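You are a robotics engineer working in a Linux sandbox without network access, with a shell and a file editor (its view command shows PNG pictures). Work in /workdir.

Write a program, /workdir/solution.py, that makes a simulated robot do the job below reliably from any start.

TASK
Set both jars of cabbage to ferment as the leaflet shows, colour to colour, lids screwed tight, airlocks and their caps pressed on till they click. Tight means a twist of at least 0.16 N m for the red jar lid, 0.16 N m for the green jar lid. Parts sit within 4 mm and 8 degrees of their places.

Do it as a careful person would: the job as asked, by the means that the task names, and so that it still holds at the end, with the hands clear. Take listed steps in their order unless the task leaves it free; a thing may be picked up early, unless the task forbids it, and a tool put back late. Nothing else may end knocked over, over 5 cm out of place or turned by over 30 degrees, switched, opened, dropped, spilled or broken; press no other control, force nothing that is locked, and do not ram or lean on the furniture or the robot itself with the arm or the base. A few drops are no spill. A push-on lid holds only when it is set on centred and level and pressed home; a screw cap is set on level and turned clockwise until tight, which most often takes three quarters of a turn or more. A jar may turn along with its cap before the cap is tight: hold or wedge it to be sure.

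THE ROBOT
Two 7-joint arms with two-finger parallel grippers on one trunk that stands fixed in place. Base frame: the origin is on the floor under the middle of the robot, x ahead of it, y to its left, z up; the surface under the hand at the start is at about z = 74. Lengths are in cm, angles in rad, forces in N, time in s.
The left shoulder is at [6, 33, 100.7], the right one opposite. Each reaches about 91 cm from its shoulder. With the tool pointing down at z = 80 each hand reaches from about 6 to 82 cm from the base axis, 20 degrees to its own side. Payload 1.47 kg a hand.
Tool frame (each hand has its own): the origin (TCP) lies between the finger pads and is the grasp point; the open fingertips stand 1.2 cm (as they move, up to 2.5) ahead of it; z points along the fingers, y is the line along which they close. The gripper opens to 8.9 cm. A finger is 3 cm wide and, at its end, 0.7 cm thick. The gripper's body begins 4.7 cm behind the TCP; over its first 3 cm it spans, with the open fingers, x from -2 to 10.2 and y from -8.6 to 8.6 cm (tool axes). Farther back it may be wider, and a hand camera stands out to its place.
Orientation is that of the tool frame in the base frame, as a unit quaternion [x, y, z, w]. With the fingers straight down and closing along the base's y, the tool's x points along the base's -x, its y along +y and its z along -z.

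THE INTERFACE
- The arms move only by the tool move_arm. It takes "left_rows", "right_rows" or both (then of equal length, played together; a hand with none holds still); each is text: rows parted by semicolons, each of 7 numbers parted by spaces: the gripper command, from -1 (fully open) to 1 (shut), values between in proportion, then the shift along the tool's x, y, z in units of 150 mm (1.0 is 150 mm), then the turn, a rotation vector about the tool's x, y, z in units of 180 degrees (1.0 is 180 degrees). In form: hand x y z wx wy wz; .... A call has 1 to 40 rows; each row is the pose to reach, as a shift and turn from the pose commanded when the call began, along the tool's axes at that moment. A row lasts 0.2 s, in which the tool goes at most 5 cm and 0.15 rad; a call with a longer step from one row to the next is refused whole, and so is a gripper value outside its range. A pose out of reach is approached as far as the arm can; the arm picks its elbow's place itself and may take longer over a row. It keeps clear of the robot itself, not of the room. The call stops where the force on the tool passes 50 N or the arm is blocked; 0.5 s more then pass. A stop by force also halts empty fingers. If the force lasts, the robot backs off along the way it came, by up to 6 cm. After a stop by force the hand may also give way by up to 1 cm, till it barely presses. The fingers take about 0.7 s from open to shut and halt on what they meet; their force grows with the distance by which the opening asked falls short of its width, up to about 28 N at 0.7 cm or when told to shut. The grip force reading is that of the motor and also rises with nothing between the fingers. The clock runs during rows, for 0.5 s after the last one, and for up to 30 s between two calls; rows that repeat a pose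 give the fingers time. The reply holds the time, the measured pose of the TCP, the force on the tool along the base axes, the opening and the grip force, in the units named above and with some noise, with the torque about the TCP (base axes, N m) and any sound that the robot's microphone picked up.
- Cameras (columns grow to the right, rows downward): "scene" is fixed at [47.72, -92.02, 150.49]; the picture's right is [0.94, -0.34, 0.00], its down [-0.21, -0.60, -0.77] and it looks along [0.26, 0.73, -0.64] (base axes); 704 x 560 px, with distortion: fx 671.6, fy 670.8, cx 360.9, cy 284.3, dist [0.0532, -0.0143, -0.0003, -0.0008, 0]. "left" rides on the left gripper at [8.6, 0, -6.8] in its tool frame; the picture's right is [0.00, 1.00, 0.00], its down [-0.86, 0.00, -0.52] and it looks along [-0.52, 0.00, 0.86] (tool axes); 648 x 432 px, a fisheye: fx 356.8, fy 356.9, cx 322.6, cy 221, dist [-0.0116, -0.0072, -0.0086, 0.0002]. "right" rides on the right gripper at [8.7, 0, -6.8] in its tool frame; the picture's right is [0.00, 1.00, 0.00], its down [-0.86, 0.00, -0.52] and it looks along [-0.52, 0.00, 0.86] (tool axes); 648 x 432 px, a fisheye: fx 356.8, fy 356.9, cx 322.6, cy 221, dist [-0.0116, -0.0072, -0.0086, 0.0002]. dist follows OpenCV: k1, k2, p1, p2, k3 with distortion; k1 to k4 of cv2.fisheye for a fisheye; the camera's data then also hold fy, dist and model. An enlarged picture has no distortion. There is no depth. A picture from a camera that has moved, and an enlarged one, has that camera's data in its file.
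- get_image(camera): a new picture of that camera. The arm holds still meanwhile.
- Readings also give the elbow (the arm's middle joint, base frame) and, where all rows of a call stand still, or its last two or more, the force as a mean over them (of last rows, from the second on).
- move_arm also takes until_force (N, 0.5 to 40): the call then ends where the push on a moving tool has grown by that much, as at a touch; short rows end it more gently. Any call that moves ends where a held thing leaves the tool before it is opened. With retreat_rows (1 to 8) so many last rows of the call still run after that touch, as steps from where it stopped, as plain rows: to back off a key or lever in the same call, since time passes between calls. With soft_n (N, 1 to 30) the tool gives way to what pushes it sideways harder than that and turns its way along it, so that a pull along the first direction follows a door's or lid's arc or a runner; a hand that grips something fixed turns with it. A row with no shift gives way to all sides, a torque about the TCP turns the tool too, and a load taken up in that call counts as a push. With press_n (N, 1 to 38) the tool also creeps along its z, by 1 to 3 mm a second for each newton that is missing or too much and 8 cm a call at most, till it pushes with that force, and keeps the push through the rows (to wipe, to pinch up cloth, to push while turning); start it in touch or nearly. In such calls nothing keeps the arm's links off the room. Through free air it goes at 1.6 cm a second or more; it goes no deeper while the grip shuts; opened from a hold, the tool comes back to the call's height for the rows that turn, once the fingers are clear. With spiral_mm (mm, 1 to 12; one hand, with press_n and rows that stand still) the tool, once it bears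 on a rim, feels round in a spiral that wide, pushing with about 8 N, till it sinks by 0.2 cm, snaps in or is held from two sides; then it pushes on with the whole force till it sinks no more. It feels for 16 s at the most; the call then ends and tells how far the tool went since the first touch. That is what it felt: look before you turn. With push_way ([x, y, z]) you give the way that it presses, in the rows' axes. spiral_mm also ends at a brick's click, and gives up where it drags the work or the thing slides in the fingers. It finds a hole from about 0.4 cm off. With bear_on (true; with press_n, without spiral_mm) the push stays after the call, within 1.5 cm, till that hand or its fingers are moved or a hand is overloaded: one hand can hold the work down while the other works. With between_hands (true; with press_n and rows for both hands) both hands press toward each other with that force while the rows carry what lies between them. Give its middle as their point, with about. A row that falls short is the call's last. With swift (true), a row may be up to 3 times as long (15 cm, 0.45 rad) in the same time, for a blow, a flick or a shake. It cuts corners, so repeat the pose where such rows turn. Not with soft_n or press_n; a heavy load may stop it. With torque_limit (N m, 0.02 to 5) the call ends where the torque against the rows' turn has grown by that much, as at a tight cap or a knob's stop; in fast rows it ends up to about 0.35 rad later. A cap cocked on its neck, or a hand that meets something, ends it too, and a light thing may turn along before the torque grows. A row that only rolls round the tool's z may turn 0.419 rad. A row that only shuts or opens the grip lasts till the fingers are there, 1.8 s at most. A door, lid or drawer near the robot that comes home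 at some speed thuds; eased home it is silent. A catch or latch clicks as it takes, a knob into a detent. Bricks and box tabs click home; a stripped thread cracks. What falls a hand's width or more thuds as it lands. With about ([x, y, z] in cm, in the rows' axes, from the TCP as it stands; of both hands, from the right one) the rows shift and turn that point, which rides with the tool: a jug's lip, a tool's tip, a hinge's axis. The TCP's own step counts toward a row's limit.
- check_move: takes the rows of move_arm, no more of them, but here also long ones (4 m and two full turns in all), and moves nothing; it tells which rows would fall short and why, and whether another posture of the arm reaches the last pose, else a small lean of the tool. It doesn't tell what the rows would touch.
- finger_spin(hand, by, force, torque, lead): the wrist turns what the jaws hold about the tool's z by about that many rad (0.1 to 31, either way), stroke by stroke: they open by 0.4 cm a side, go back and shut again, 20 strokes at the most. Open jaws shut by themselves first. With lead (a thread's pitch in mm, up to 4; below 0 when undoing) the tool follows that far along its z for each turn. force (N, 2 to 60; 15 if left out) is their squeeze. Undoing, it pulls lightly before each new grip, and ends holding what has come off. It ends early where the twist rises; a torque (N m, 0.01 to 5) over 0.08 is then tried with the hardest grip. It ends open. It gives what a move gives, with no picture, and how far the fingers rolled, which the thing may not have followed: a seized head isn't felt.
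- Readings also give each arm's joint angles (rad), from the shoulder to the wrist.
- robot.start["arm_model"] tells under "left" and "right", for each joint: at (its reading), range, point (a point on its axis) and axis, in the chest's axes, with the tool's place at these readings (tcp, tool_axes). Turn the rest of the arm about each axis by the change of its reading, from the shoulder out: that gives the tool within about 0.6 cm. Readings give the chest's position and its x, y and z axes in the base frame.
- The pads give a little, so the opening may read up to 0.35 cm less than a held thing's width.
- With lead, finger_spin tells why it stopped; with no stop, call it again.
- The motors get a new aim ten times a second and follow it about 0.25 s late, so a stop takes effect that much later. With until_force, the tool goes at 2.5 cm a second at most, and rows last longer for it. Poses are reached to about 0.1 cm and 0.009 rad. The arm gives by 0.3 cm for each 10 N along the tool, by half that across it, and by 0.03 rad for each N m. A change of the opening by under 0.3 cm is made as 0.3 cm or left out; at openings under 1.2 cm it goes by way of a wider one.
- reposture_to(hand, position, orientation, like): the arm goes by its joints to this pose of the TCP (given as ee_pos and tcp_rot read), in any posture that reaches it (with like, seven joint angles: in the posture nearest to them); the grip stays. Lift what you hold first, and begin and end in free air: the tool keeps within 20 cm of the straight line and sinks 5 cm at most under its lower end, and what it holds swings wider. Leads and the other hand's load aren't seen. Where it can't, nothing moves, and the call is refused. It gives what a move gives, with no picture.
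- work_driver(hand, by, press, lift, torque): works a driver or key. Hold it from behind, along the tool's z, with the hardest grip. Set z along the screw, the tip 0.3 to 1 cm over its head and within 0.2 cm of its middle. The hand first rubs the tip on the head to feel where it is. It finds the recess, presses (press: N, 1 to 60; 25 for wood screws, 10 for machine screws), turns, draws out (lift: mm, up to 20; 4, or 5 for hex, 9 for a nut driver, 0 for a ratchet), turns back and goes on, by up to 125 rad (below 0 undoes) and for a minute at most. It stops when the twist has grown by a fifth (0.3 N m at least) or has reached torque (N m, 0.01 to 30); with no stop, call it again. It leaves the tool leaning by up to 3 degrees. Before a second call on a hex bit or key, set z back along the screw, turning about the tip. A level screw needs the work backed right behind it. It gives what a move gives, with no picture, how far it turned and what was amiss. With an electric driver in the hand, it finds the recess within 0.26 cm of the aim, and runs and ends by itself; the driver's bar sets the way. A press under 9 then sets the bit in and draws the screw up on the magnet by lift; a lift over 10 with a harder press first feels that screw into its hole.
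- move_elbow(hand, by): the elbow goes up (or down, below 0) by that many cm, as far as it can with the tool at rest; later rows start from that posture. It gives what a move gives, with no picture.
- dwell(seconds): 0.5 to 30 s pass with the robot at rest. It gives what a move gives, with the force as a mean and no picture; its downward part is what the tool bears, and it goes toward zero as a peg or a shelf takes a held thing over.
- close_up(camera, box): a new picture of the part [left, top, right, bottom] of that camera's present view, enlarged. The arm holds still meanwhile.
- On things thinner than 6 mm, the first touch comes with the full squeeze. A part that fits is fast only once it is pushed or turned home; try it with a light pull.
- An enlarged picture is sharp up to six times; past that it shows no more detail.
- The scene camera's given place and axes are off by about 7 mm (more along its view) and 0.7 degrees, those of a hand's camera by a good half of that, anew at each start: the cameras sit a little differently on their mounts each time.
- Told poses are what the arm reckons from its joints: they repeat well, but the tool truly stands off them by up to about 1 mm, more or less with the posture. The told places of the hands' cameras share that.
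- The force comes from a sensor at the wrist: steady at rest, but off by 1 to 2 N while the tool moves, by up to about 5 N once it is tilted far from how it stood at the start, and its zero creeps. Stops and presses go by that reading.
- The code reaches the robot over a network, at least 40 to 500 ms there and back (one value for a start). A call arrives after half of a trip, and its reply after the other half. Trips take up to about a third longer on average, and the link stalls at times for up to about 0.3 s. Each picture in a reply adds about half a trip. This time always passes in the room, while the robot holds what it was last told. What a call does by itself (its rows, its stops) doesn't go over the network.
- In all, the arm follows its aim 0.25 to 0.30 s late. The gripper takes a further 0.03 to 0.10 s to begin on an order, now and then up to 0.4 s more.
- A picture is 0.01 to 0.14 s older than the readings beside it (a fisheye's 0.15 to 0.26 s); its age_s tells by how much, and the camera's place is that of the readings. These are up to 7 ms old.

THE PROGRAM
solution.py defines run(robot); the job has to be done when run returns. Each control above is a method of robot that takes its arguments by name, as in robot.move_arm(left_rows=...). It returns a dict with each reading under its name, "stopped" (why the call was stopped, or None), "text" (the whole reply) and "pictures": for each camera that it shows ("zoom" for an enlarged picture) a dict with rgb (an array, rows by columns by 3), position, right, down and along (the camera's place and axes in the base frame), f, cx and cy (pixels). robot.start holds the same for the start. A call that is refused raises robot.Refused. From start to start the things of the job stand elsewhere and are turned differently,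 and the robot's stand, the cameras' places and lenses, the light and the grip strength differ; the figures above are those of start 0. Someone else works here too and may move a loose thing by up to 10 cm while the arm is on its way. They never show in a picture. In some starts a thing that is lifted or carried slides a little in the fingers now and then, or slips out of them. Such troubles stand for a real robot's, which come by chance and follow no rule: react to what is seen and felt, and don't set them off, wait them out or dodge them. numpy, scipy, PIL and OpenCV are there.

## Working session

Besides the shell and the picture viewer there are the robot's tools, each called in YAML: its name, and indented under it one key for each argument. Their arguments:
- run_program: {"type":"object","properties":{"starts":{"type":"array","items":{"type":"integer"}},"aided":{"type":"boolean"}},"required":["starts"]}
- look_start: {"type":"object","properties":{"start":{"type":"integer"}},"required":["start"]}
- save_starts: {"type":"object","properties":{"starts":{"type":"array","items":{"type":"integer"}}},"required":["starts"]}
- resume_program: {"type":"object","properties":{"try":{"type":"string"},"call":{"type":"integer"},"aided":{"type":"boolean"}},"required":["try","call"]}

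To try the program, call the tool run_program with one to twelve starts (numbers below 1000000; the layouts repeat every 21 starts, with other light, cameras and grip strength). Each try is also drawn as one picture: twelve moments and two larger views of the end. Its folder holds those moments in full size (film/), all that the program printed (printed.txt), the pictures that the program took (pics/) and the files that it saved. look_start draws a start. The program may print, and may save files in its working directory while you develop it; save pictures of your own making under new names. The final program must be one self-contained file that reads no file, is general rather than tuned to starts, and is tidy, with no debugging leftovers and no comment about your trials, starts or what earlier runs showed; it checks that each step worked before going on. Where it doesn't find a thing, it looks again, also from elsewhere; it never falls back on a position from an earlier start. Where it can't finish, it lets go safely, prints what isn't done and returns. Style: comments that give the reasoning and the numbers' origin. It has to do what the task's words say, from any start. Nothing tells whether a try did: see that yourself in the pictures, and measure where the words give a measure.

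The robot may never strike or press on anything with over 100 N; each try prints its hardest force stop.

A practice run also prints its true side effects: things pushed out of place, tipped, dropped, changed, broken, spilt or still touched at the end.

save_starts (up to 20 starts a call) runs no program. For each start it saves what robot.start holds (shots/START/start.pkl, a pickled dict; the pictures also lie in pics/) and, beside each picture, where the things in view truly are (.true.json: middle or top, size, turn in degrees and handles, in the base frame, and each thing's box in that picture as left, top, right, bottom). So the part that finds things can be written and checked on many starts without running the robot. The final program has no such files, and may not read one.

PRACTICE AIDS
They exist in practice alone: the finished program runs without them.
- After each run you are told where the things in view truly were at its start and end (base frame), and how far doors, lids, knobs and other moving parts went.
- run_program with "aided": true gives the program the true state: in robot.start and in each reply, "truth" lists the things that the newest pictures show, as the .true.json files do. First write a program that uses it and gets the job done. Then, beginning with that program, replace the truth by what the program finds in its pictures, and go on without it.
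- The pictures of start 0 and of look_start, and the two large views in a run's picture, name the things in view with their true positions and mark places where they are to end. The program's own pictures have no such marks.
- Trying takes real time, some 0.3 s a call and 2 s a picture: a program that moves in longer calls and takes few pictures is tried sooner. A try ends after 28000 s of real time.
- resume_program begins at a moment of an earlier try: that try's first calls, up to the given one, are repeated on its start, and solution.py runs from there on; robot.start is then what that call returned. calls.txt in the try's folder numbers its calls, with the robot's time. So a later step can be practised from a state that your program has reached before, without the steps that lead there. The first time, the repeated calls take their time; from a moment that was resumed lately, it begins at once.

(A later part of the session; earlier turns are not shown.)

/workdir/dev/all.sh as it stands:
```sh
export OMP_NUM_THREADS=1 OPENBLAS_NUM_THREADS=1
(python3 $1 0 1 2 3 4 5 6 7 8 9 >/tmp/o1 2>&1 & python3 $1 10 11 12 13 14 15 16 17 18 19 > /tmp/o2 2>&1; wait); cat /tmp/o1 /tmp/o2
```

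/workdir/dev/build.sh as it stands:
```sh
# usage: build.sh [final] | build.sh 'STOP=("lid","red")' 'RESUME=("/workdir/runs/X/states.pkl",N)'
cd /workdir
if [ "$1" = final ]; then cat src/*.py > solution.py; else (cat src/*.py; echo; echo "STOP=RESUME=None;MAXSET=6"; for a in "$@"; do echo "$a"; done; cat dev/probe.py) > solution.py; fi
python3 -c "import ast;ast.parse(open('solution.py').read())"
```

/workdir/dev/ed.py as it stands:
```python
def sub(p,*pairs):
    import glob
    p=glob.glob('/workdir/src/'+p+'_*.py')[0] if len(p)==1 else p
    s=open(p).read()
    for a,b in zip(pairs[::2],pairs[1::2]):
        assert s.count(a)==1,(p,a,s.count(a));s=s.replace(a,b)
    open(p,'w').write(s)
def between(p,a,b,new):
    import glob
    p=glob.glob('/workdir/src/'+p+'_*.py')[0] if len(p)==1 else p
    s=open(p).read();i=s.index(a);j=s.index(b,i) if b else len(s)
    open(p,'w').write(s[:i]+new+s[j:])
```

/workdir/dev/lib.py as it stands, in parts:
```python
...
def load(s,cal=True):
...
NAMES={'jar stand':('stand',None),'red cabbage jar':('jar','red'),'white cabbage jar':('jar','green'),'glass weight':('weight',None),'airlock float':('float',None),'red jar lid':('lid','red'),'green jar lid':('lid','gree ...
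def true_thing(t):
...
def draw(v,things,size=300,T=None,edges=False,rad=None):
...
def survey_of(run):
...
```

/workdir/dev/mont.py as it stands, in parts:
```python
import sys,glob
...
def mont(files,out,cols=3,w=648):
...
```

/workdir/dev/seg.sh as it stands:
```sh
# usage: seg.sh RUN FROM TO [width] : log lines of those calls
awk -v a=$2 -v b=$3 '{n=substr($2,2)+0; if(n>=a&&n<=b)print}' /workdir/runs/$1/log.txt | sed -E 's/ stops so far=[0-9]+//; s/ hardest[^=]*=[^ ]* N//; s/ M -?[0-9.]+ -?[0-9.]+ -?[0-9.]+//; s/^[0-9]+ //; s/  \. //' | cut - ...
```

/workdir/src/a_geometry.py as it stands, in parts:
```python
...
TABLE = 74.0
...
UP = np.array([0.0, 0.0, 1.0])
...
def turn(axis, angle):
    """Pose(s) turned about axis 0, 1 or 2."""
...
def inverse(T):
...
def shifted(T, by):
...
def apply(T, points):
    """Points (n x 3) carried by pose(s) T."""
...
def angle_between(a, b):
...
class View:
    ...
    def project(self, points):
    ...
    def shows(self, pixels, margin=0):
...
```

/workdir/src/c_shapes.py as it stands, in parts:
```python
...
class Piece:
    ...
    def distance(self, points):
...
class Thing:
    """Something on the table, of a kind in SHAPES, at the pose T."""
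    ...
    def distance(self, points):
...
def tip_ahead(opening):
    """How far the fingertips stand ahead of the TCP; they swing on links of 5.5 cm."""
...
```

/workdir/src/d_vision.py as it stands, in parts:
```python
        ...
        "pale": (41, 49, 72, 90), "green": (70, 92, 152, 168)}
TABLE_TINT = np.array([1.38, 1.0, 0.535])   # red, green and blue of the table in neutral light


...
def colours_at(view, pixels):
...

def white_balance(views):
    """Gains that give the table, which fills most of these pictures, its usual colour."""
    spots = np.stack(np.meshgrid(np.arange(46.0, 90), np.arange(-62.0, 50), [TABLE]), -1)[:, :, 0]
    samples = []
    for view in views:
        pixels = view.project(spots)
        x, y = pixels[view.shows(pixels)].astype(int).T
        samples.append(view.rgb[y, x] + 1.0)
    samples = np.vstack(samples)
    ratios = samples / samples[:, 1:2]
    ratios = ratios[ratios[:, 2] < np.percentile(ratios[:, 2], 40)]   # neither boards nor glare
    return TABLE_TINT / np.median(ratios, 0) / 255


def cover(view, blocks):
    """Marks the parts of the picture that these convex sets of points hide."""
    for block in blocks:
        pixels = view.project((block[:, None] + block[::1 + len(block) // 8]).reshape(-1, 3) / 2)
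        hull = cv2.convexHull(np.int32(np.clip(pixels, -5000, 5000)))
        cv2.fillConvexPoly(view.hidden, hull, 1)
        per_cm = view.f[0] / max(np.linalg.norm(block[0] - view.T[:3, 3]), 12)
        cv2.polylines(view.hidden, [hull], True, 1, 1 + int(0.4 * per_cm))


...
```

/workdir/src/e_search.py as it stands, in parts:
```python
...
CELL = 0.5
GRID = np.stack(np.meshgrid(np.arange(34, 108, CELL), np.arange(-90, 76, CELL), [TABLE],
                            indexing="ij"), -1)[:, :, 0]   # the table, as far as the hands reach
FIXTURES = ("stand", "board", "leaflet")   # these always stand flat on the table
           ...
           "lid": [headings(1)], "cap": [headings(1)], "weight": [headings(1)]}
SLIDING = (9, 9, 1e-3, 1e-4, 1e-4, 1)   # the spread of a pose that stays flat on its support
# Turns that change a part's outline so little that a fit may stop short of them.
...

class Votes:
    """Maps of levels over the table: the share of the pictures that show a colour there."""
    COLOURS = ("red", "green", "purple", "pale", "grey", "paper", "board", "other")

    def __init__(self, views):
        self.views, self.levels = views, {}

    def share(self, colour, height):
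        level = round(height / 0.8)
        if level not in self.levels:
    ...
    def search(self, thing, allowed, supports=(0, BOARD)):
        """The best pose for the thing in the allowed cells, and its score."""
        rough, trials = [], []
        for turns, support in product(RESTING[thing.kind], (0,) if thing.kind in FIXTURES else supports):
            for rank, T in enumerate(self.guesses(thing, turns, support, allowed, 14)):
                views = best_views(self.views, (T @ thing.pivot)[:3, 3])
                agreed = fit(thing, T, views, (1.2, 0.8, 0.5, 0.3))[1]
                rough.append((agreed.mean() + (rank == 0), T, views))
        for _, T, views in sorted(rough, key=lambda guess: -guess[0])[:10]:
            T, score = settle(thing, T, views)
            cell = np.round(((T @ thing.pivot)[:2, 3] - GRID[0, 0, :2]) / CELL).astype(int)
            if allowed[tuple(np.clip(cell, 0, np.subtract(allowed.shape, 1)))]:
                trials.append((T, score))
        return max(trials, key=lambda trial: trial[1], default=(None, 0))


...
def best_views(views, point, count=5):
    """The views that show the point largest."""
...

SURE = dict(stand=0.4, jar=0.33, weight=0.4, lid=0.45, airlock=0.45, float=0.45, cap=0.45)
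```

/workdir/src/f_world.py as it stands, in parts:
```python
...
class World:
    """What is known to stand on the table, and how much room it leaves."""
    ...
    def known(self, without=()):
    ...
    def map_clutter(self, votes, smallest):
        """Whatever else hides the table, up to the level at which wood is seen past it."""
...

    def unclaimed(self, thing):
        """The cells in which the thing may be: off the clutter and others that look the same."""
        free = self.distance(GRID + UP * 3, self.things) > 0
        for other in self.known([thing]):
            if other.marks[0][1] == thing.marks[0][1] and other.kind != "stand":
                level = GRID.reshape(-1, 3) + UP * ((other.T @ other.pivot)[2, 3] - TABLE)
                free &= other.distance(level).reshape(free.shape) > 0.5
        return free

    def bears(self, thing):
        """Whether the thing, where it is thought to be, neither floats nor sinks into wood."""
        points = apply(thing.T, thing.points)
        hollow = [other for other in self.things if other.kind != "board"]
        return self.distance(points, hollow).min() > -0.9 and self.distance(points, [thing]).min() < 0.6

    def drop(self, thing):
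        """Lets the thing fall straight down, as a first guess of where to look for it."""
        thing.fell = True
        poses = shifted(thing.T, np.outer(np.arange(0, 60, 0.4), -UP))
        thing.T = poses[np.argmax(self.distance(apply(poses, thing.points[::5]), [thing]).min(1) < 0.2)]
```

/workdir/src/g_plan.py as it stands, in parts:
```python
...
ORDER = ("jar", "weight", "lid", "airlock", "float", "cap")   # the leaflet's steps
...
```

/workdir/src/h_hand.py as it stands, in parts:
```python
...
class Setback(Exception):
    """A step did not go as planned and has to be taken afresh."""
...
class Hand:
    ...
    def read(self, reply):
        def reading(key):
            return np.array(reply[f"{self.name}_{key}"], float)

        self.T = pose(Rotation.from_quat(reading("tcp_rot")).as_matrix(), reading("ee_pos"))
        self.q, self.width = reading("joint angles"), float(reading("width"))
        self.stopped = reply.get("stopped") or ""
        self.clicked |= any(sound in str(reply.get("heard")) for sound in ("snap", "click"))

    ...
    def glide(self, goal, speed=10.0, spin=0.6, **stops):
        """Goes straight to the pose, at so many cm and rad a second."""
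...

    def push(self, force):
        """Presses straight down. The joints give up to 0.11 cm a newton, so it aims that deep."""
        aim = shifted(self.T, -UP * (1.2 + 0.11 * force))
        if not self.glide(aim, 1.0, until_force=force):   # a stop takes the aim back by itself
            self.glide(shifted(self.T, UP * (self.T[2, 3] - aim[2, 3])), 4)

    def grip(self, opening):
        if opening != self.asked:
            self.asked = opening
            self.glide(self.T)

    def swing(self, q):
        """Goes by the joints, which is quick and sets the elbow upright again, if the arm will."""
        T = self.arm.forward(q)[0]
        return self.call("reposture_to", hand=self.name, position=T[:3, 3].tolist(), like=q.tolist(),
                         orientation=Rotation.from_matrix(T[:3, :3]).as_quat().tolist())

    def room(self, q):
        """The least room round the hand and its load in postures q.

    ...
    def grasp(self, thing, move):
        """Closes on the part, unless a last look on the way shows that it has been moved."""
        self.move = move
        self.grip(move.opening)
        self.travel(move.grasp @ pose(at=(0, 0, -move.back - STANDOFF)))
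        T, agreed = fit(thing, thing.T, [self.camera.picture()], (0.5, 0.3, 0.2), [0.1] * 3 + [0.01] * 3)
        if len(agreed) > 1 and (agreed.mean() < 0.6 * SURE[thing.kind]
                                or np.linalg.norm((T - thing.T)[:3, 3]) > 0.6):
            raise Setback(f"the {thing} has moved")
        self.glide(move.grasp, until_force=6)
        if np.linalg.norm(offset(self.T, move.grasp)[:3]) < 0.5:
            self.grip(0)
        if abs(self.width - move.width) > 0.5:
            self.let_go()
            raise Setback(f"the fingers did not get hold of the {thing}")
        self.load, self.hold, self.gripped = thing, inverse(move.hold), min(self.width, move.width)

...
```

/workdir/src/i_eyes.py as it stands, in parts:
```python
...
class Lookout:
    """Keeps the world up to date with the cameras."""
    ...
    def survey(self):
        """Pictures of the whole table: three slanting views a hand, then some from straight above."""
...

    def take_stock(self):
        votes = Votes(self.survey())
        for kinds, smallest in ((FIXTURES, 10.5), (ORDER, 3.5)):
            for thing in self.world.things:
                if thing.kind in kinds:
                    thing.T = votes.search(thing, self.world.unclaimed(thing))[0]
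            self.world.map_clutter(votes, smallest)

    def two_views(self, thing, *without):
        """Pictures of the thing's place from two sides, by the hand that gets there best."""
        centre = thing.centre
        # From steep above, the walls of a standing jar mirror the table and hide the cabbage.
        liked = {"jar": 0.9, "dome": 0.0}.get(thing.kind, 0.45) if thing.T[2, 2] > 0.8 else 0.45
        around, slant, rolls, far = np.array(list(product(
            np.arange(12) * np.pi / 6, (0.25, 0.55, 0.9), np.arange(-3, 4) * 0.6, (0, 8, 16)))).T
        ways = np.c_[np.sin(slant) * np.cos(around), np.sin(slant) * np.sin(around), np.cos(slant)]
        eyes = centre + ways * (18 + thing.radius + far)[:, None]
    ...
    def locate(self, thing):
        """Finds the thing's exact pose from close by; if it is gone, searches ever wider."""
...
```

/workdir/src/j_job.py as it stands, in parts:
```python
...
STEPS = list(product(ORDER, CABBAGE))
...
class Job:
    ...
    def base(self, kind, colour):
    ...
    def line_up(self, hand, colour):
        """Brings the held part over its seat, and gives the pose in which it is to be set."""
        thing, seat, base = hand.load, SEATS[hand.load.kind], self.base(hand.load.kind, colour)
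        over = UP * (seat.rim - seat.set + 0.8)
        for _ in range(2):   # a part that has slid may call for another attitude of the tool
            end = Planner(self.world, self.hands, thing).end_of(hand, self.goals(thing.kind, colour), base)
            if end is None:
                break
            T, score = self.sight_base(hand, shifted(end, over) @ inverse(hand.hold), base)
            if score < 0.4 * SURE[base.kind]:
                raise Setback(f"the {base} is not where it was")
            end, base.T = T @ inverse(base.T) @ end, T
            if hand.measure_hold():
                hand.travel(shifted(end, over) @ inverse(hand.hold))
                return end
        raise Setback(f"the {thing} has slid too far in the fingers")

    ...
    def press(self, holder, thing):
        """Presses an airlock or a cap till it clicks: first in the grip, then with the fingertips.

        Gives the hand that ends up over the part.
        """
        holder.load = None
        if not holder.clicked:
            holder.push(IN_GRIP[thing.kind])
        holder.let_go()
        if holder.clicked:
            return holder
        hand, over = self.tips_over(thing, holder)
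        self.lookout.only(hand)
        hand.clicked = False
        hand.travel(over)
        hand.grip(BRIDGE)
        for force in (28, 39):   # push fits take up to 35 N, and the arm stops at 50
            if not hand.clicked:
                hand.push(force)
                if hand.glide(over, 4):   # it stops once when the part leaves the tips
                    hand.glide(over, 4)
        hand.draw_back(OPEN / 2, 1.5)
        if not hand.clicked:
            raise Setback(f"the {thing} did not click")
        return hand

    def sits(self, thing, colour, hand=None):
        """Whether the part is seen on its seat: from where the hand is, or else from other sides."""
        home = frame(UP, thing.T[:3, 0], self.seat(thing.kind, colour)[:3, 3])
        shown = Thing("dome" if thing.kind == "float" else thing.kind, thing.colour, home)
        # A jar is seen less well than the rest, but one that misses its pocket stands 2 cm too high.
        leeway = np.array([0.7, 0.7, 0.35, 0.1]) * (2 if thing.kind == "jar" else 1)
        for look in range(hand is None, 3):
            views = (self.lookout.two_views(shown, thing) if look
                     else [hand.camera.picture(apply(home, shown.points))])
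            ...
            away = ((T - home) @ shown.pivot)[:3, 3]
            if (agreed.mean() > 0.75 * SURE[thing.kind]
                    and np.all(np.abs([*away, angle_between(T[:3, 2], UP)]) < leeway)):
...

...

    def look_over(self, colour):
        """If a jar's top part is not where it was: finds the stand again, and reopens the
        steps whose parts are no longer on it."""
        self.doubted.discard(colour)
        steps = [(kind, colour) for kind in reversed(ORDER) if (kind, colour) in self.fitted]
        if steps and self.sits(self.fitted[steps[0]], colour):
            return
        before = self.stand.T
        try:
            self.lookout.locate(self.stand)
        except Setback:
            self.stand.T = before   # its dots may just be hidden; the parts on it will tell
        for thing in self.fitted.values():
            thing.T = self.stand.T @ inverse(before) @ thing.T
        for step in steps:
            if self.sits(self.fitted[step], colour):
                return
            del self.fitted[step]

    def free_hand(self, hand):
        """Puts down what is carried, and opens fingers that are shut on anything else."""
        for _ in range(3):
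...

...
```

```bash
cd /workdir
cat > /tmp/e.py <<'E'
exec(open('/workdir/dev/ed.py').read())
sub('d','''TABLE_TINT = np.array([1.38, 1.0, 0.535])   # red, green and blue of the table in neutral light
''','''TABLE_TINT = np.array([1.38, 1.0, 0.535])   # red, green and blue in neutral light
PAPER_TINT = np.array([1.03, 1.0, 0.945])
''')
between('d','def white_balance','def cover','''def white_balance(views):
    """A camera's colour gains. The table, which fills most of the pictures, tells them roughly;
    what then comes out nearly white, mostly the leaflet, tells them to a few per cent."""
    spots = np.stack(np.meshgrid(np.arange(46.0, 90), np.arange(-62.0, 50), [TABLE]), -1)[:, :, 0]
    table, bright = [], []
    for view in views:
        pixels = view.project(spots)
        x, y = pixels[view.shows(pixels)].astype(int).T
        table.append(view.rgb[y, x] + 1.0)
        coarse = cv2.blur(view.rgb, (4, 4))[::4, ::4]
        bright.append(coarse[(coarse[..., 1] > 75) & (coarse.max(-1) < 250)])
    table, bright = (rgb / rgb[:, 1:2] for rgb in map(np.vstack, (table, bright)))
    table = table[table[:, 2] < np.percentile(table[:, 2], 40)]   # neither boards nor glare
    paper = np.median(table, 0) / TABLE_TINT * PAPER_TINT
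    for _ in range(4):
        paper = np.median(np.vstack([paper, bright[np.abs(bright / paper - 1).max(1) < 0.2]]), 0)
    return PAPER_TINT / paper / 255


''')
sub('e','''            cell = np.round(((T @ thing.pivot)[:2, 3] - GRID[0, 0, :2]) / CELL).astype(int)
            if allowed[tuple(np.clip(cell, 0, np.subtract(allowed.shape, 1)))]:
''','''            if allowed[cell_of(T @ thing.pivot)]:
''','''class Votes:
''','''def cell_of(T):
    cell = np.round((T[:2, 3] - GRID[0, 0, :2]) / CELL).astype(int)
    return tuple(np.clip(cell, 0, np.subtract(GRID.shape[:2], 1)))


class Votes:
''')
between('f','    def unclaimed','    def drop','''    def unclaimed(self, thing):
        """The cells in which the thing may be: off the clutter, off others that look the same,
        and off the leaflet, which has pictures of the parts."""
        free = self.distance(GRID + UP * 3, self.things) > 0
        for other in self.known([thing]):
            if other.kind == "leaflet":
                local = apply(inverse(other.T), GRID)
                free &= (local[..., 1] < 0) | (np.abs(local[..., 0]) > other.points[:, 0].max())
            elif other.marks[0][1] == thing.marks[0][1] and other.kind != "stand":
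                level = GRID.reshape(-1, 3) + UP * ((other.T @ other.pivot)[2, 3] - TABLE)
                free &= other.distance(level).reshape(free.shape) > 0.5
        return free

    def bears(self, thing):
        """Whether the thing, where it is thought to be, neither floats nor sinks into wood."""
        points = apply(thing.T, thing.points)
        hollow = [other for other in self.things if other.kind != "board"]
        return self.distance(points, hollow).min() > -0.9 and self.distance(points, [thing]).min() < 0.6

''')
between('i','    def take_stock','    def two_views','''    def take_stock(self):
        """Finds everything. Where two things fit one place, the surer one gets it."""
        world, votes = self.world, Votes(self.survey())
        for kinds, smallest in ((FIXTURES, 10.5), (ORDER, 3.5)):
            finds = {thing: votes.search(thing, world.unclaimed(thing))
                     for thing in world.things if thing.kind in kinds}
            while finds:
                thing = max(finds, key=lambda t: finds[t][1])
                T, free = finds.pop(thing)[0], world.unclaimed(thing)
                if T is None or free[cell_of(T @ thing.pivot)]:
                    thing.T = T
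                else:
                    finds[thing] = votes.search(thing, free)
            world.map_clutter(votes, smallest)

''')
E
python3 /tmp/e.py
cat > dev/det3.py <<'E'
exec(open('dev/lib.py').read())
runs=sorted(r.split('/')[1] for r in glob.glob('runs/*/states.pkl') if r.split('/')[1]>=os.environ.get('FROM','016'))
_settle=settle;LOG={}
def settle(th,T,views):
    r=_settle(th,T,views);LOG.setdefault(th,[]).append((apply(r[0],[th.middle])[0],r[1]));return r
for run in runs[int(sys.argv[1])>0::2]:
    try: V,tr=survey_of(run)
    except Exception as e: continue
    if not tr or len(V)<13 or V[0].camera!='scene': continue
    row=[]
    for c in('scene','left','right'):
        own=[v for v in V if v.camera==c];g=white_balance(own);k=g/own[0].gain
        if np.abs(k-1).max()>.07: row.append(f'{c} gain {k.round(2)}')
        for v in own: v.gain=g
    t0=time.time();W=World();W.things=[Thing('stand'),Thing('board'),Thing('board'),Thing('leaflet')]+[Thing(k,None if k in('weight','float') else c) for k,c in STEPS]
    lo=Lookout(W,[],None);lo.survey=lambda:V;LOG.clear();lo.take_stock()
    for th in W.things:
        ts=[t for t in tr if NAMES.get(t['name'])==(th.kind,th.colour)]
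        if th.T is None: row.append(f'{th}:NONE');continue
        sc=max(s for c,s in LOG[th] if np.linalg.norm(c-th.centre)<.01)
        twins=[o.centre for o in W.known() if str(o)==str(th)]
        false=max([s for c,s in LOG[th] if min(np.linalg.norm(c-o) for o in twins)>4+th.radius],default=0)
        if false>sc-.1 and th.kind not in('board','leaflet'): row.append(f'{th}:{sc:.2f} vs {false:.2f}')
        if len(ts)<(2 if th.kind in('board','weight','float') else 1):
            if sc<.45: row.append(f'{th}:{sc:.2f}?')
            continue
        t=min(ts,key=lambda t:np.linalg.norm(th.centre-t['centre']));e=np.linalg.norm(th.centre-t['centre']);dt=np.degrees(angle_between(th.T[:3,2],UP))-t['tilt']
        if e>(.6 if th.kind not in('board','leaflet') else 1.5) or abs(dt)>12: row.append(f'{th}:{sc:.2f} e{e:.1f}'+(f' t{dt:.0f}' if abs(dt)>8 else ''))
    if row: print(run[4:],f'{time.time()-t0:.0f}s',' | '.join(row),flush=True)
E
bash dev/all.sh dev/det3.py
```

```text
Still running in the background as job /tmp/bash_jobs.1000/7449b58e95d2 (pid 7693).
```

```bash
cd /workdir; python3 dev/stats.py 018 020 | cut -c1-260
```

```text
grasp airlock 69 low 0 52 56 58 63 med 82
grasp cap 49 low 36 69 79 81 82 med 94
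grasp float 48 low 60 70 73 77 79 med 87
grasp jar 58 low 37 37 39 42 42 med 49
grasp lid 65 low 81 81 82 82 83 med 91
grasp weight 60 low 0 0 0 51 56 med 67
locate airlock 73 low 0 22 23 49 61 med 86
locate cap 56 low 36 49 51 58 59 med 93
locate float 65 low 0 0 0 0 0 med 86
locate jar 58 low 37 41 43 43 45 med 57
locate lid 67 low 47 50 76 77 80 med 89
locate stand 2 low 48 50 med 49
locate weight 63 low 0 0 3 56 57 med 62
measure_hold airlock 73 low 16 16 18 19 38 med 75
measure_hold cap 60 low 65 72 73 73 74 med 92
measure_hold float 48 low 69 74 77 79 81 med 92
measure_hold jar 61 low 23 31 31 33 33 med 57
measure_hold lid 69 low 77 79 79 80 80 med 90
measure_hold weight 56 low 42 59 64 73 73 med 77
sight_base airlock 107 low 15 19 28 48 54 med 69
sight_base jar 100 low 21 22 22 25 25 med 39
sight_base lid 53 low 41 44 44 64 66 med 86
sight_base stand 49 low 44 45 61 63 65 med 91
sits airlock 54 low 6 10 32 32 35 med 65
sits cap 49 low 33 61 66 71 75 med 81
sits dome 70 low 0 0 0 0 0 med 59
sits jar 49 low 24 40 41 43 43 med 48
sits lid 48 low 88 88 89 89 89 med 92
sits weight 48 low 51 62 62 62 63 med 71
relative error jar med 0.11 worst [0.18 0.21 0.23 0.24 0.26]
relative error weight med 0.09 worst [0.18 0.18 0.24 0.29 0.34]
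relative error lid med 0.10 worst [0.2  0.21 0.22 0.22 0.23]
relative error airlock med 0.06 worst [0.19 0.2  0.37 1.55 1.75]
relative error float med 0.05 worst [0.1  0.1  0.1  0.11 0.14]
relative error cap med 0.06 worst [0.2  0.21 0.24 0.3  0.69]
spin 6.2 6.2 6.3 6.3 6.2 6.2 6.2 6.1 6.2 6.2 6.2 5.3 6.0 6.2 6.2 6.0 6.2 6.2 6.2 6.2 6.2 5.4 6.2 6.0 6.2 5.4 5.6 6.2 6.2 5.4 6.2 6.3 6.0 6.2 5.4 6.2 6.2 6.2 6.2 6.0 6.2 6.0 6.2 6.2 6.2 6.2 5.4 6.2
airlock 22 22 28 22 22 28 22 28 28 22 22 28 22 22 28 28 22 28 22 28 28 28 22 22 22 28 22 22 22 22 22 28 22 22 22 39 28 22 28 22 22 28 28 22 22 39 22 28
cap 28 28 28 28 28 28 28 28 28 14 28 28 28 28 28 28 14 28 28 28 14 28 28 28 14 28 28 28 28 28 28 28 28 28 28 28 14 28 28 14 28 28 28 28
```

```bash
cd /workdir; cat > /tmp/e.py <<'E'
exec(open('/workdir/dev/ed.py').read())
between('h','    def push','    def grip','''    def push(self, force):
        """Presses straight down, bit by bit, till it hears a click or reaches the force.

        The joints give about 0.09 cm a newton, and not only along the push, so that the hand
        would press the part askew. Each step therefore takes back what it has strayed.
        """
        start, zero, aim = self.T, self.force, np.zeros(3)
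        for _ in range(14):
            felt = self.force - zero
            if self.clicked or felt[2] > force - 1:
                break
            strayed = (self.T - start)[:3] @ (0, 0, tip_ahead(self.width), 1)
            step = (0.03 * felt - strayed) * (1 - UP) - UP * min(0.08 * (force - felt[2]), 0.6)
            if self.glide(shifted(self.T, step), 1.5):
                return   # a stop takes the aim back by itself
            aim += step
        self.glide(shifted(self.T, -aim), 4)

''')
sub('h','''        self.q, self.width = reading("joint angles"), float(reading("width"))
''','''        self.q, self.width = reading("joint angles"), float(reading("width"))
        self.force = reading("contact_force")
''')
between('j','    def look_over','    def free_hand','''    def look_over(self, colour):
        """Makes sure that a jar is still in its pocket, and reopens its steps if it is not.

        Any one of its parts will do as a sign, since all are fast to the jar or inside it.
        """
        self.doubted.discard(colour)
        signs = [self.fitted[step] for step in product(("lid", "airlock", "jar"), [colour])
                 if step in self.fitted]
        if any(self.sits(thing, colour) for thing in signs):
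            return
        before = self.stand.T
        try:
            self.lookout.locate(self.stand)
        except Setback:
            self.stand.T = before   # its dots may just be hidden; the parts on it will tell
        for thing in self.fitted.values():
            thing.T = self.stand.T @ inverse(before) @ thing.T
        if not any(self.sits(thing, colour) for thing in signs):
            self.fitted = {step: thing for step, thing in self.fitted.items() if step[1] != colour}

''')
sub('j','''        for force in (28, 39):   # push fits take up to 35 N, and the arm stops at 50
            if not hand.clicked:
                hand.push(force)
                if hand.glide(over, 4):   # it stops once when the part leaves the tips
                    hand.glide(over, 4)
''','''        hand.push(42)   # push fits take up to 35 N, and the arm stops at 50
        if hand.glide(over, 4):   # it stops once when the part leaves the tips
            hand.glide(over, 4)
''')
E
python3 /tmp/e.py; bash dev/build.sh 'RESUME=("/workdir/runs/020_start60/states.pkl",361)' 'MAXSET=1'; cat /tmp/o1 /tmp/o2
```

```text
start0 32s scene gain [0.99 1.   1.08]
start11 42s scene gain [1.06 1.   0.89] | green lid:0.78 vs 0.72 | green cap:0.82 e0.3 t20
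start2 33s scene gain [0.99 1.   1.15]
start4 34s scene gain [0.96 1.   1.22]
start25 39s scene gain [1.1  1.   0.94]
start29 36s scene gain [0.98 1.   1.15]
start31 39s scene gain [0.99 1.   1.13]
start37 40s scene gain [0.98 1.   1.09]
start39 38s scene gain [0.99 1.   1.1 ] | red airlock:0.66 e0.6
start27 36s scene gain [0.99 1.   1.13]
start34 43s scene gain [1.06 1.   0.92]
start41 41s weight:0.53 vs 0.43
start43 37s scene gain [1.   1.   1.16]
start45 39s scene gain [1.05 1.   0.93] | weight:0.60 vs 0.50 | weight:0.54 vs 0.50
start1 36s scene gain [1.   1.   1.09]
start12 34s green airlock:0.61 e0.7
start3 38s weight:0.58 vs 0.50
start5 32s scene gain [0.96 1.   1.22]
start27 38s scene gain [0.99 1.   1.13]
start30 41s float:0.62 vs 0.52
start34 46s scene gain [1.06 1.   0.92]
start36 39s scene gain [1.06 1.   0.87]
start38 36s scene gain [0.95 1.   1.19]
start40 43s scene gain [1.06 1.   0.93]
start29 36s scene gain [0.98 1.   1.15]
start37 39s scene gain [0.98 1.   1.09]
start42 34s scene gain [0.98 1.   1.16]
```

resume_program:
  try: "020_start60"
  call: 361
  aided: true

```text
start 60: the program ran to its end; ended at 939 s after 115 calls; force stops 0; side effects: kraut red cap is still touched; picture: runs/021_start60/film.png
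truly, at the start (base frame, cm): jar stand middle [65.8, -4.5, 75.6], turned -110.0 degrees; red cabbage jar middle [67.8, 45.9, 80.8], turned -31.0 degrees; glass weight middle [51.1, -4.7, 75.5], turned 109.0 degrees; airlock float middle [64.2, 28.9, 77.5], turned -91.0 degrees; white cabbage jar middle [90.3, -42.7, 77.5], turned -92.0 degrees; glass weight middle [45.1, -24.8, 75.5], turned -60.0 degrees; airlock float middle [64.7, -34.5, 77.5], turned -91.0 degrees; red jar lid middle [54.4, -30.5, 76.9], turned 100.0 degrees; red airlock middle [72.3, 35.8, 78.1], turned -91.0 degrees; red airlock cap middle [70.6, -31.8, 76.3], turned -162.0 degrees; green jar lid middle [48.5, 8.5, 75.3], turned 17.0 degrees; green airlock middle [65.9, -49.2, 75.6], turned -83.0 degrees; green airlock cap middle [69.7, 25.4, 76.3], turned 21.0 degrees; fermenting set left board middle [63.2, 28.9, 74.8], turned -91.0 degrees; fermenting set right board middle [63.7, -34.5, 74.8], turned -91.0 degrees
truly, at the end (base frame, cm): jar stand middle [65.9, -4.5, 75.6], turned -111.0 degrees; red cabbage jar middle [68.0, 1.3, 82.0], turned -111.0 degrees; glass weight middle [68.0, 1.2, 87.0], turned 142.0 degrees; airlock float middle [68.0, 1.2, 93.1], turned -84.0 degrees; white cabbage jar middle [63.7, -10.4, 82.0], turned 69.0 degrees; glass weight middle [63.7, -10.5, 87.0], turned 23.0 degrees; airlock float middle [63.7, -10.4, 93.1], turned -57.0 degrees; red jar lid middle [68.0, 1.3, 88.8], turned 67.0 degrees; red airlock middle [68.0, 1.3, 92.6], turned -125.0 degrees; red airlock cap middle [68.8, 0.2, 101.1], turned -124.0 degrees; green jar lid middle [63.7, -10.4, 88.8], turned 1.0 degrees; green airlock middle [63.7, -10.4, 92.6], turned 142.0 degrees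; green airlock cap middle [69.7, 25.4, 76.3], turned 21.0 degrees; fermenting set leaflet middle [93.8, -4.2, 87.3], turned -80.0 degrees; fermenting set left board middle [63.2, 28.9, 74.8], turned -91.0 degrees
Setback: the red cap does not go onto its seat.
```

```bash
cd /workdir; tail -n +15 /tmp/o1; tail -n +14 /tmp/o2; bash dev/seg.sh 021_start60 372 400 130 | grep -v " repo " | head -36; grep -E "sight_base|measure_hold" runs/021_start60/log.txt | cut -c1-130
```

```text
start47 33s scene gain [1.01 1.   1.11]
start42 30s scene gain [0.98 1.   1.16]
start52 36s scene gain [0.98 1.   1.09] | red jar:0.30 e5.9 t-70
start56 35s scene gain [0.98 1.   1.16]
start58 33s scene gain [1.   1.   1.08]
start60 32s right gain [1.04 1.   0.84]
start51 35s float:0.54 vs 0.56
start53 38s scene gain [1.03 1.   0.93] | green lid:0.65 vs 0.74 | green cap:0.80 e0.4 t20
start55 38s scene gain [0.99 1.   1.1 ]
start57 33s scene gain [1.05 1.   0.93]
start59 32s scene gain [1.01 1.   1.13]
c372 r move 70.31 -31.76 78.60 F -0.4 -0.3 -0.4 w 3.84
c373 r move 70.27 -31.76 81.53 F -0.6 -0.3 -0.4 w 3.84
c377 r move 69.72 -4.90 101.83 F -0.2 0.3 -0.5 w 3.84
c378 sight_base red airlock 0.32 n66 d 0.18 -0.22 -0.09 r2.8 at 68.1 0.9 92.5 t0 err 0.15 -0.27 -0.15 t0
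c380 measure_hold red cap 0.88 n26 d -0.02 -0.13 0.10 r0.1 at 69.9 -5.0 99.6 t0 err -0.08 -0.10 0.14 t0
c381 r move 67.94 1.09 99.77 F 0.0 -0.1 -0.2 w 3.84
c382 r move 67.98 1.05 99.50 F -0.1 0.1 -0.1 w 3.84
c383 r move 67.96 1.08 99.13 F -0.1 -0.2 0.4 w 3.84 un=3 stopped=FORCE
c384 r move 68.01 1.08 99.12 F -1.0 0.0 3.2 w 3.84
c385 r move 68.06 1.09 99.07 F -0.1 -0.1 0.6 w 3.84 un=8 stopped=FORCE
c386 r move 68.03 1.08 99.39 F -0.1 0.1 -0.4 w 3.84
c387 r move 66.00 3.03 101.81 F -0.2 0.2 -0.6 w 3.84
c389 r move 65.85 -4.95 99.82 F -0.1 0.1 -0.5 w 3.84
c390 sight_base red airlock 0.21 n72 d 0.04 -0.04 -0.02 r5.2 at 68.2 0.9 92.5 t0 err 0.19 -0.30 -0.08 t0
c392 measure_hold red cap 0.84 n25 d -0.00 0.04 0.08 r0.9 at 66.1 -5.0 97.7 t1 err -0.05 -0.12 0.11 t4
c393 r move 67.99 0.99 99.76 F -0.1 0.1 -0.4 w 3.84
c394 r move 67.91 0.98 99.25 F -0.5 0.3 -0.6 w 3.84
c395 r move 67.96 0.96 99.11 F -0.4 0.1 0.3 w 3.84 un=3 stopped=FORCE
c396 r move 68.01 0.97 99.07 F -0.2 0.2 2.8 w 3.84
c397 r move 68.04 0.99 99.08 F 0.0 0.0 0.9 w 3.84 un=8 stopped=FORCE
c398 r move 68.02 0.97 99.25 F -0.3 0.1 -0.6 w 3.84
c399 r move 68.19 0.92 99.38 F -0.1 0.6 -0.5 w 3.84
c400 r move 68.18 0.97 99.10 F -0.2 0.0 0.3 w 3.84 un=3 stopped=FORCE
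750 c378 sight_base red airlock 0.32 n66 d 0.18 -0.22 -0.09 r2.8 at 68.1 0.9 92.5 t0 err 0.15 -0.27 -0.15 t0
750 c380 measure_hold red cap 0.88 n26 d -0.02 -0.13 0.10 r0.1 at 69.9 -5.0 99.6 t0 err -0.08 -0.10 0.14 t0
770 c390 sight_base red airlock 0.21 n72 d 0.04 -0.04 -0.02 r5.2 at 68.2 0.9 92.5 t0 err 0.19 -0.30 -0.08 t0
770 c392 measure_hold red cap 0.84 n25 d -0.00 0.04 0.08 r0.9 at 66.1 -5.0 97.7 t1 err -0.05 -0.12 0.11 t4
845 c428 sight_base red airlock 0.31 n62 d 0.32 -0.45 0.04 r0.6 at 68.5 0.4 92.6 t0 err 0.51 -0.75 -0.02 t0
845 c430 measure_hold red cap 0.90 n24 d -0.03 -0.03 0.06 r0.2 at 68.1 -5.1 97.7 t0 err -0.02 -0.10 0.14 t27
```

```bash
cd /workdir; grep -E "STOCK|locate red jar" runs/020_start52/log.txt | cut -c1-140; cat > /tmp/t1.py <<'E'
exec(open('dev/lib.py').read())
rows=[]
for run in sorted(r.split('/')[1] for r in glob.glob('runs/*/states.pkl') if r.split('/')[1]>='016'):
    try: V,tr=survey_of(run)
    except Exception: continue
    if not tr or len(V)<13 or V[0].camera!='scene': continue
    sts=pickle.load(open(f'runs/{run}/states.pkl','rb'));T=[v for k,v in sts.items() if k!='start'][0]['T'][3]
    face=apply(T@turn(0,-np.pi/6),[(x,0,z) for x in np.arange(-19,20) for z in np.arange(2,28)]);v=V[0];r=[]
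    for g in(v.gain,white_balance([v])):
        v.gain=g;S=colours_at(v,v.project(face)[None])[0]+.003;S=S[S[:,1]>np.median(S[:,1])];p=np.median(S/S[:,1:2],0);r+=[p[0],p[2]]
    rows.append(r)
print(np.percentile(rows,[0,10,50,90,100],axis=0).T)
V,tr=survey_of('020_start52')
for c in('scene','left','right'):
    own=[v for v in V if v.camera==c];g=white_balance(own)
    for v in own: v.gain=g
t=[t for t in tr if t['name']=='red cabbage jar'][0];print(t['centre'],t['tilt'],t['yaw']);th=true_thing(t);B=best_views(V,th.centre);th.T,s=settle(th,th.T,B);print(s,th.centre)
mont([draw(v,th,200,edges=True) for v in B],'/tmp/a.png',5,200)
E
python3 /tmp/t1.py
```

```text
108 c35 locate red jar 0.74 d -0.1 -0.1 -0.1 at 70.8 59.0 77.0 t90 err -0.24 -0.07 -0.00 t90
146 c55 locate red jar 0.58 d -0.0 0.1 0.1 at 56.9 29.0 82.4 t0 err -0.14 -0.10 0.05 t0
[[0.995 1.013 1.041 1.067 1.086]
 [0.756 0.792 0.855 0.954 1.015]
 [1.017 1.027 1.043 1.077 1.161]
 [0.793 0.873 0.922 0.939 0.953]]
[71.0, 59.1, 77.0] 90 -176.0
0.31086831046219143 [70.878 59.138 77.086]
```

View /tmp/a.png

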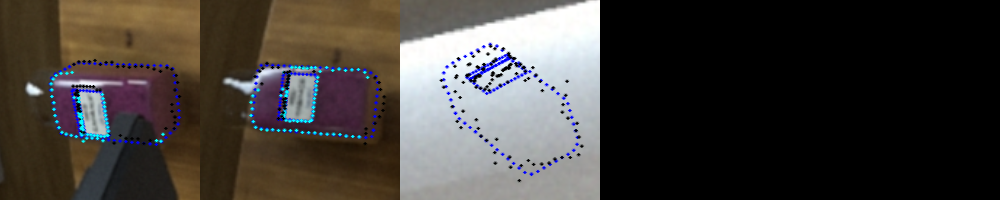

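```bash
cd /workdir; cat > /tmp/e.py <<'E'
exec(open('/workdir/dev/ed.py').read())
sub('e','''

SURE = dict(stand=0.4, jar=0.33, weight=0.4, lid=0.45, airlock=0.45, float=0.45, cap=0.45)
''','','''SLIDING = (9''','''# The score from which a fit counts: about 60 % of what the thing gets in good pictures.
# Clear glass gets less than coloured plastic.
SURE = dict(stand=0.4, jar=0.33, weight=0.4, lid=0.55, airlock=0.5, float=0.5, cap=0.55)
SLIDING = (9''')
sub('j','''            if score < 0.4 * SURE[base.kind]:
                raise Setback(f"the {base} is not where it was")
            end, base.T = T @ inverse(base.T) @ end, T
''','''            if score < 0.35 * SURE[base.kind]:
                raise Setback(f"the {base} is not where it was")
            if score > 0.7 * SURE[base.kind]:   # a poorer fit is no better than what is known
                end, base.T = T @ inverse(base.T) @ end, T
''','''            if (agreed.mean() > 0.75 * SURE[thing.kind]''','''            if (agreed.mean() > 0.7 * SURE[thing.kind]''')
sub('h','agreed.mean() < 0.6 * SURE[thing.kind]','agreed.mean() < 0.55 * SURE[thing.kind]')
E
python3 /tmp/e.py; tail -3 src/e_search.py; bash dev/build.sh 'RESUME=("/workdir/runs/020_start60/states.pkl",361)' 'MAXSET=1'
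```

```text
    showing = [v for v in views if in_sight(v, v.project([point]))[0]
               and v.shows(v.project(point), 12)]
    return sorted(showing, key=lambda v: np.linalg.norm(point - v.T[:3, 3]) / v.f[0])[:count]
```

resume_program:
  try: "020_start60"
  call: 361
  aided: true

```text
start 60: the program ran to its end; ended at 846 s after 84 calls; force stops 0; side effects: none; picture: runs/022_start60/film.png
truly, at the start (base frame, cm): jar stand middle [65.8, -4.5, 75.6], turned -110.0 degrees; red cabbage jar middle [67.8, 45.9, 80.8], turned -31.0 degrees; glass weight middle [51.1, -4.7, 75.5], turned 109.0 degrees; airlock float middle [64.2, 28.9, 77.5], turned -91.0 degrees; white cabbage jar middle [90.3, -42.7, 77.5], turned -92.0 degrees; glass weight middle [45.1, -24.8, 75.5], turned -60.0 degrees; airlock float middle [64.7, -34.5, 77.5], turned -91.0 degrees; red jar lid middle [54.4, -30.5, 76.9], turned 100.0 degrees; red airlock middle [72.3, 35.8, 78.1], turned -91.0 degrees; red airlock cap middle [70.6, -31.8, 76.3], turned -162.0 degrees; green jar lid middle [48.5, 8.5, 75.3], turned 17.0 degrees; green airlock middle [65.9, -49.2, 75.6], turned -83.0 degrees; green airlock cap middle [69.7, 25.4, 76.3], turned 21.0 degrees; fermenting set left board middle [63.2, 28.9, 74.8], turned -91.0 degrees; fermenting set right board middle [63.7, -34.5, 74.8], turned -91.0 degrees
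truly, at the end (base frame, cm): jar stand middle [65.9, -4.5, 75.6], turned -111.0 degrees; red cabbage jar middle [68.0, 1.2, 82.0], turned -111.0 degrees; glass weight middle [68.0, 1.3, 87.0], turned 142.0 degrees; white cabbage jar middle [63.7, -10.4, 82.0], turned 69.0 degrees; glass weight middle [63.7, -10.5, 87.0], turned 23.0 degrees; red jar lid middle [68.0, 1.2, 88.8], turned 67.0 degrees; red airlock middle [68.0, 1.2, 92.6], turned -125.0 degrees; red airlock cap middle [68.0, 1.2, 95.8], turned -121.0 degrees; green jar lid middle [63.7, -10.4, 88.8], turned 1.0 degrees; green airlock middle [63.7, -10.4, 92.6], turned 142.0 degrees; green airlock cap middle [63.7, -10.4, 95.8], turned 17.0 degrees
Both jars are set up.
```

```bash
cd /workdir; bash dev/seg.sh 022_start60 380 450 130 | grep -v " repo " | grep -v "grasp\|PLAN\|locate" | awk '/un=3/{p=1} /sits/{print;p=0} p'
```

```text
c384 r move 67.82 1.28 98.15 F -0.3 -0.1 0.2 w 3.8 un=3 stopped=FORCE
c385 r move 67.84 1.29 98.12 F -0.8 -0.3 6.0 w 3.8
c386 r move 67.86 1.30 98.10 F -1.6 -0.7 11.5 w 3.8
c387 r move 67.83 1.28 98.09 F 0.5 0.3 12.7 w 3.8
c388 r move 67.79 1.27 98.09 F 0.6 0.2 13.7 w 3.8
c389 r move 67.81 1.27 98.14 F 0.0 0.4 0.7 w 3.8
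c390 r move 67.81 1.27 98.13 F -0.2 0.3 -0.5 w 5.4
c391 r move 67.11 1.20 100.68 F -0.2 0.0 -0.6 w 5.4
c392 r move 68.77 1.34 100.29 F -0.1 0.4 -0.5 w 5.4
c393 r move 68.77 1.34 100.27 F -0.2 0.2 -0.5 w 2.39
c394 r move 68.77 1.29 99.72 F -0.1 0.2 -0.2 w 2.39
c395 r move 68.82 1.35 99.39 F -0.3 -0.1 2.8 w 2.39
c396 r move 68.80 1.37 99.36 F 0.1 -0.6 8.9 w 2.39
c397 r move 68.79 1.33 99.34 F -0.2 -0.3 13.3 w 2.43
c398 r move 68.80 1.39 99.30 F -0.2 -0.8 18.6 w 2.49
c399 r move 68.82 1.15 99.18 F -0.1 -2.0 23.1 w 2.32 heard=snap
c400 r move 68.87 1.41 100.25 F -0.2 0.1 -0.4 w 2.24
c401 r move 68.74 1.34 100.30 F -0.2 0.5 -0.3 w 2.24
c402 r move 68.74 1.33 100.31 F 0.2 0.3 -0.5 w 4.45
c403 r move 68.00 1.19 103.25 F -0.5 0.2 -0.9 w 4.45
c404 sits red cap 0.77 n35 d -0.01 -0.01 0.19 r2.7 at 67.9 1.1 95.9 t0 err -0.05 -0.06 0.11 t0
c425 l move 63.56 -10.18 98.25 F 0.2 -0.5 0.7 w 3.84 un=3 stopped=FORCE
c426 l move 63.60 -10.23 98.24 F -0.9 0.1 6.5 w 3.84
c427 l move 63.57 -10.18 98.23 F 0.3 -1.1 11.6 w 3.84
c428 l move 63.58 -10.18 98.22 F 0.0 -0.7 13.4 w 3.84
c429 l move 63.58 -10.18 98.22 F -0.2 -0.7 14.5 w 3.84
c430 l move 63.60 -10.19 98.26 F 0.2 -0.6 1.0 w 3.84
c431 l move 63.60 -10.19 98.25 F 0.0 -0.7 -0.1 w 5.4
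c432 l move 63.16 -9.64 100.89 F 0.0 -0.5 0.0 w 5.4
c435 r move 63.67 -10.38 99.77 F -0.3 0.5 -0.2 w 2.43
c436 r move 63.65 -10.40 99.16 F -0.6 0.5 0.0 w 2.43
c437 r move 63.71 -10.37 99.11 F -1.8 -0.1 5.9 w 2.43
c438 r move 63.67 -10.40 99.07 F -1.9 0.0 12.6 w 2.43
c439 r move 63.62 -10.39 98.90 F -2.1 -1.0 17.4 w 2.49 heard=snap
c440 r move 63.71 -10.47 99.77 F -0.6 0.5 -0.1 w 2.36
c441 r move 63.61 -10.41 99.82 F -0.4 0.5 -0.1 w 2.36
c442 r move 63.61 -10.42 99.82 F -0.4 0.3 -0.3 w 4.48
c443 r move 63.64 -10.43 102.76 F -0.6 0.4 -0.2 w 4.48
c444 sits green cap 0.78 n35 d 0.03 -0.01 0.15 r1.8 at 63.7 -10.5 95.9 t0 err 0.00 -0.07 0.07 t0
```

```bash
cd /workdir; rm -rf backup/src_023; cp -r src backup/src_023; bash dev/build.sh; df -h /workdir | tail -1
```

```text
/dev/vda        252G  7.3G   74G   9% /
```

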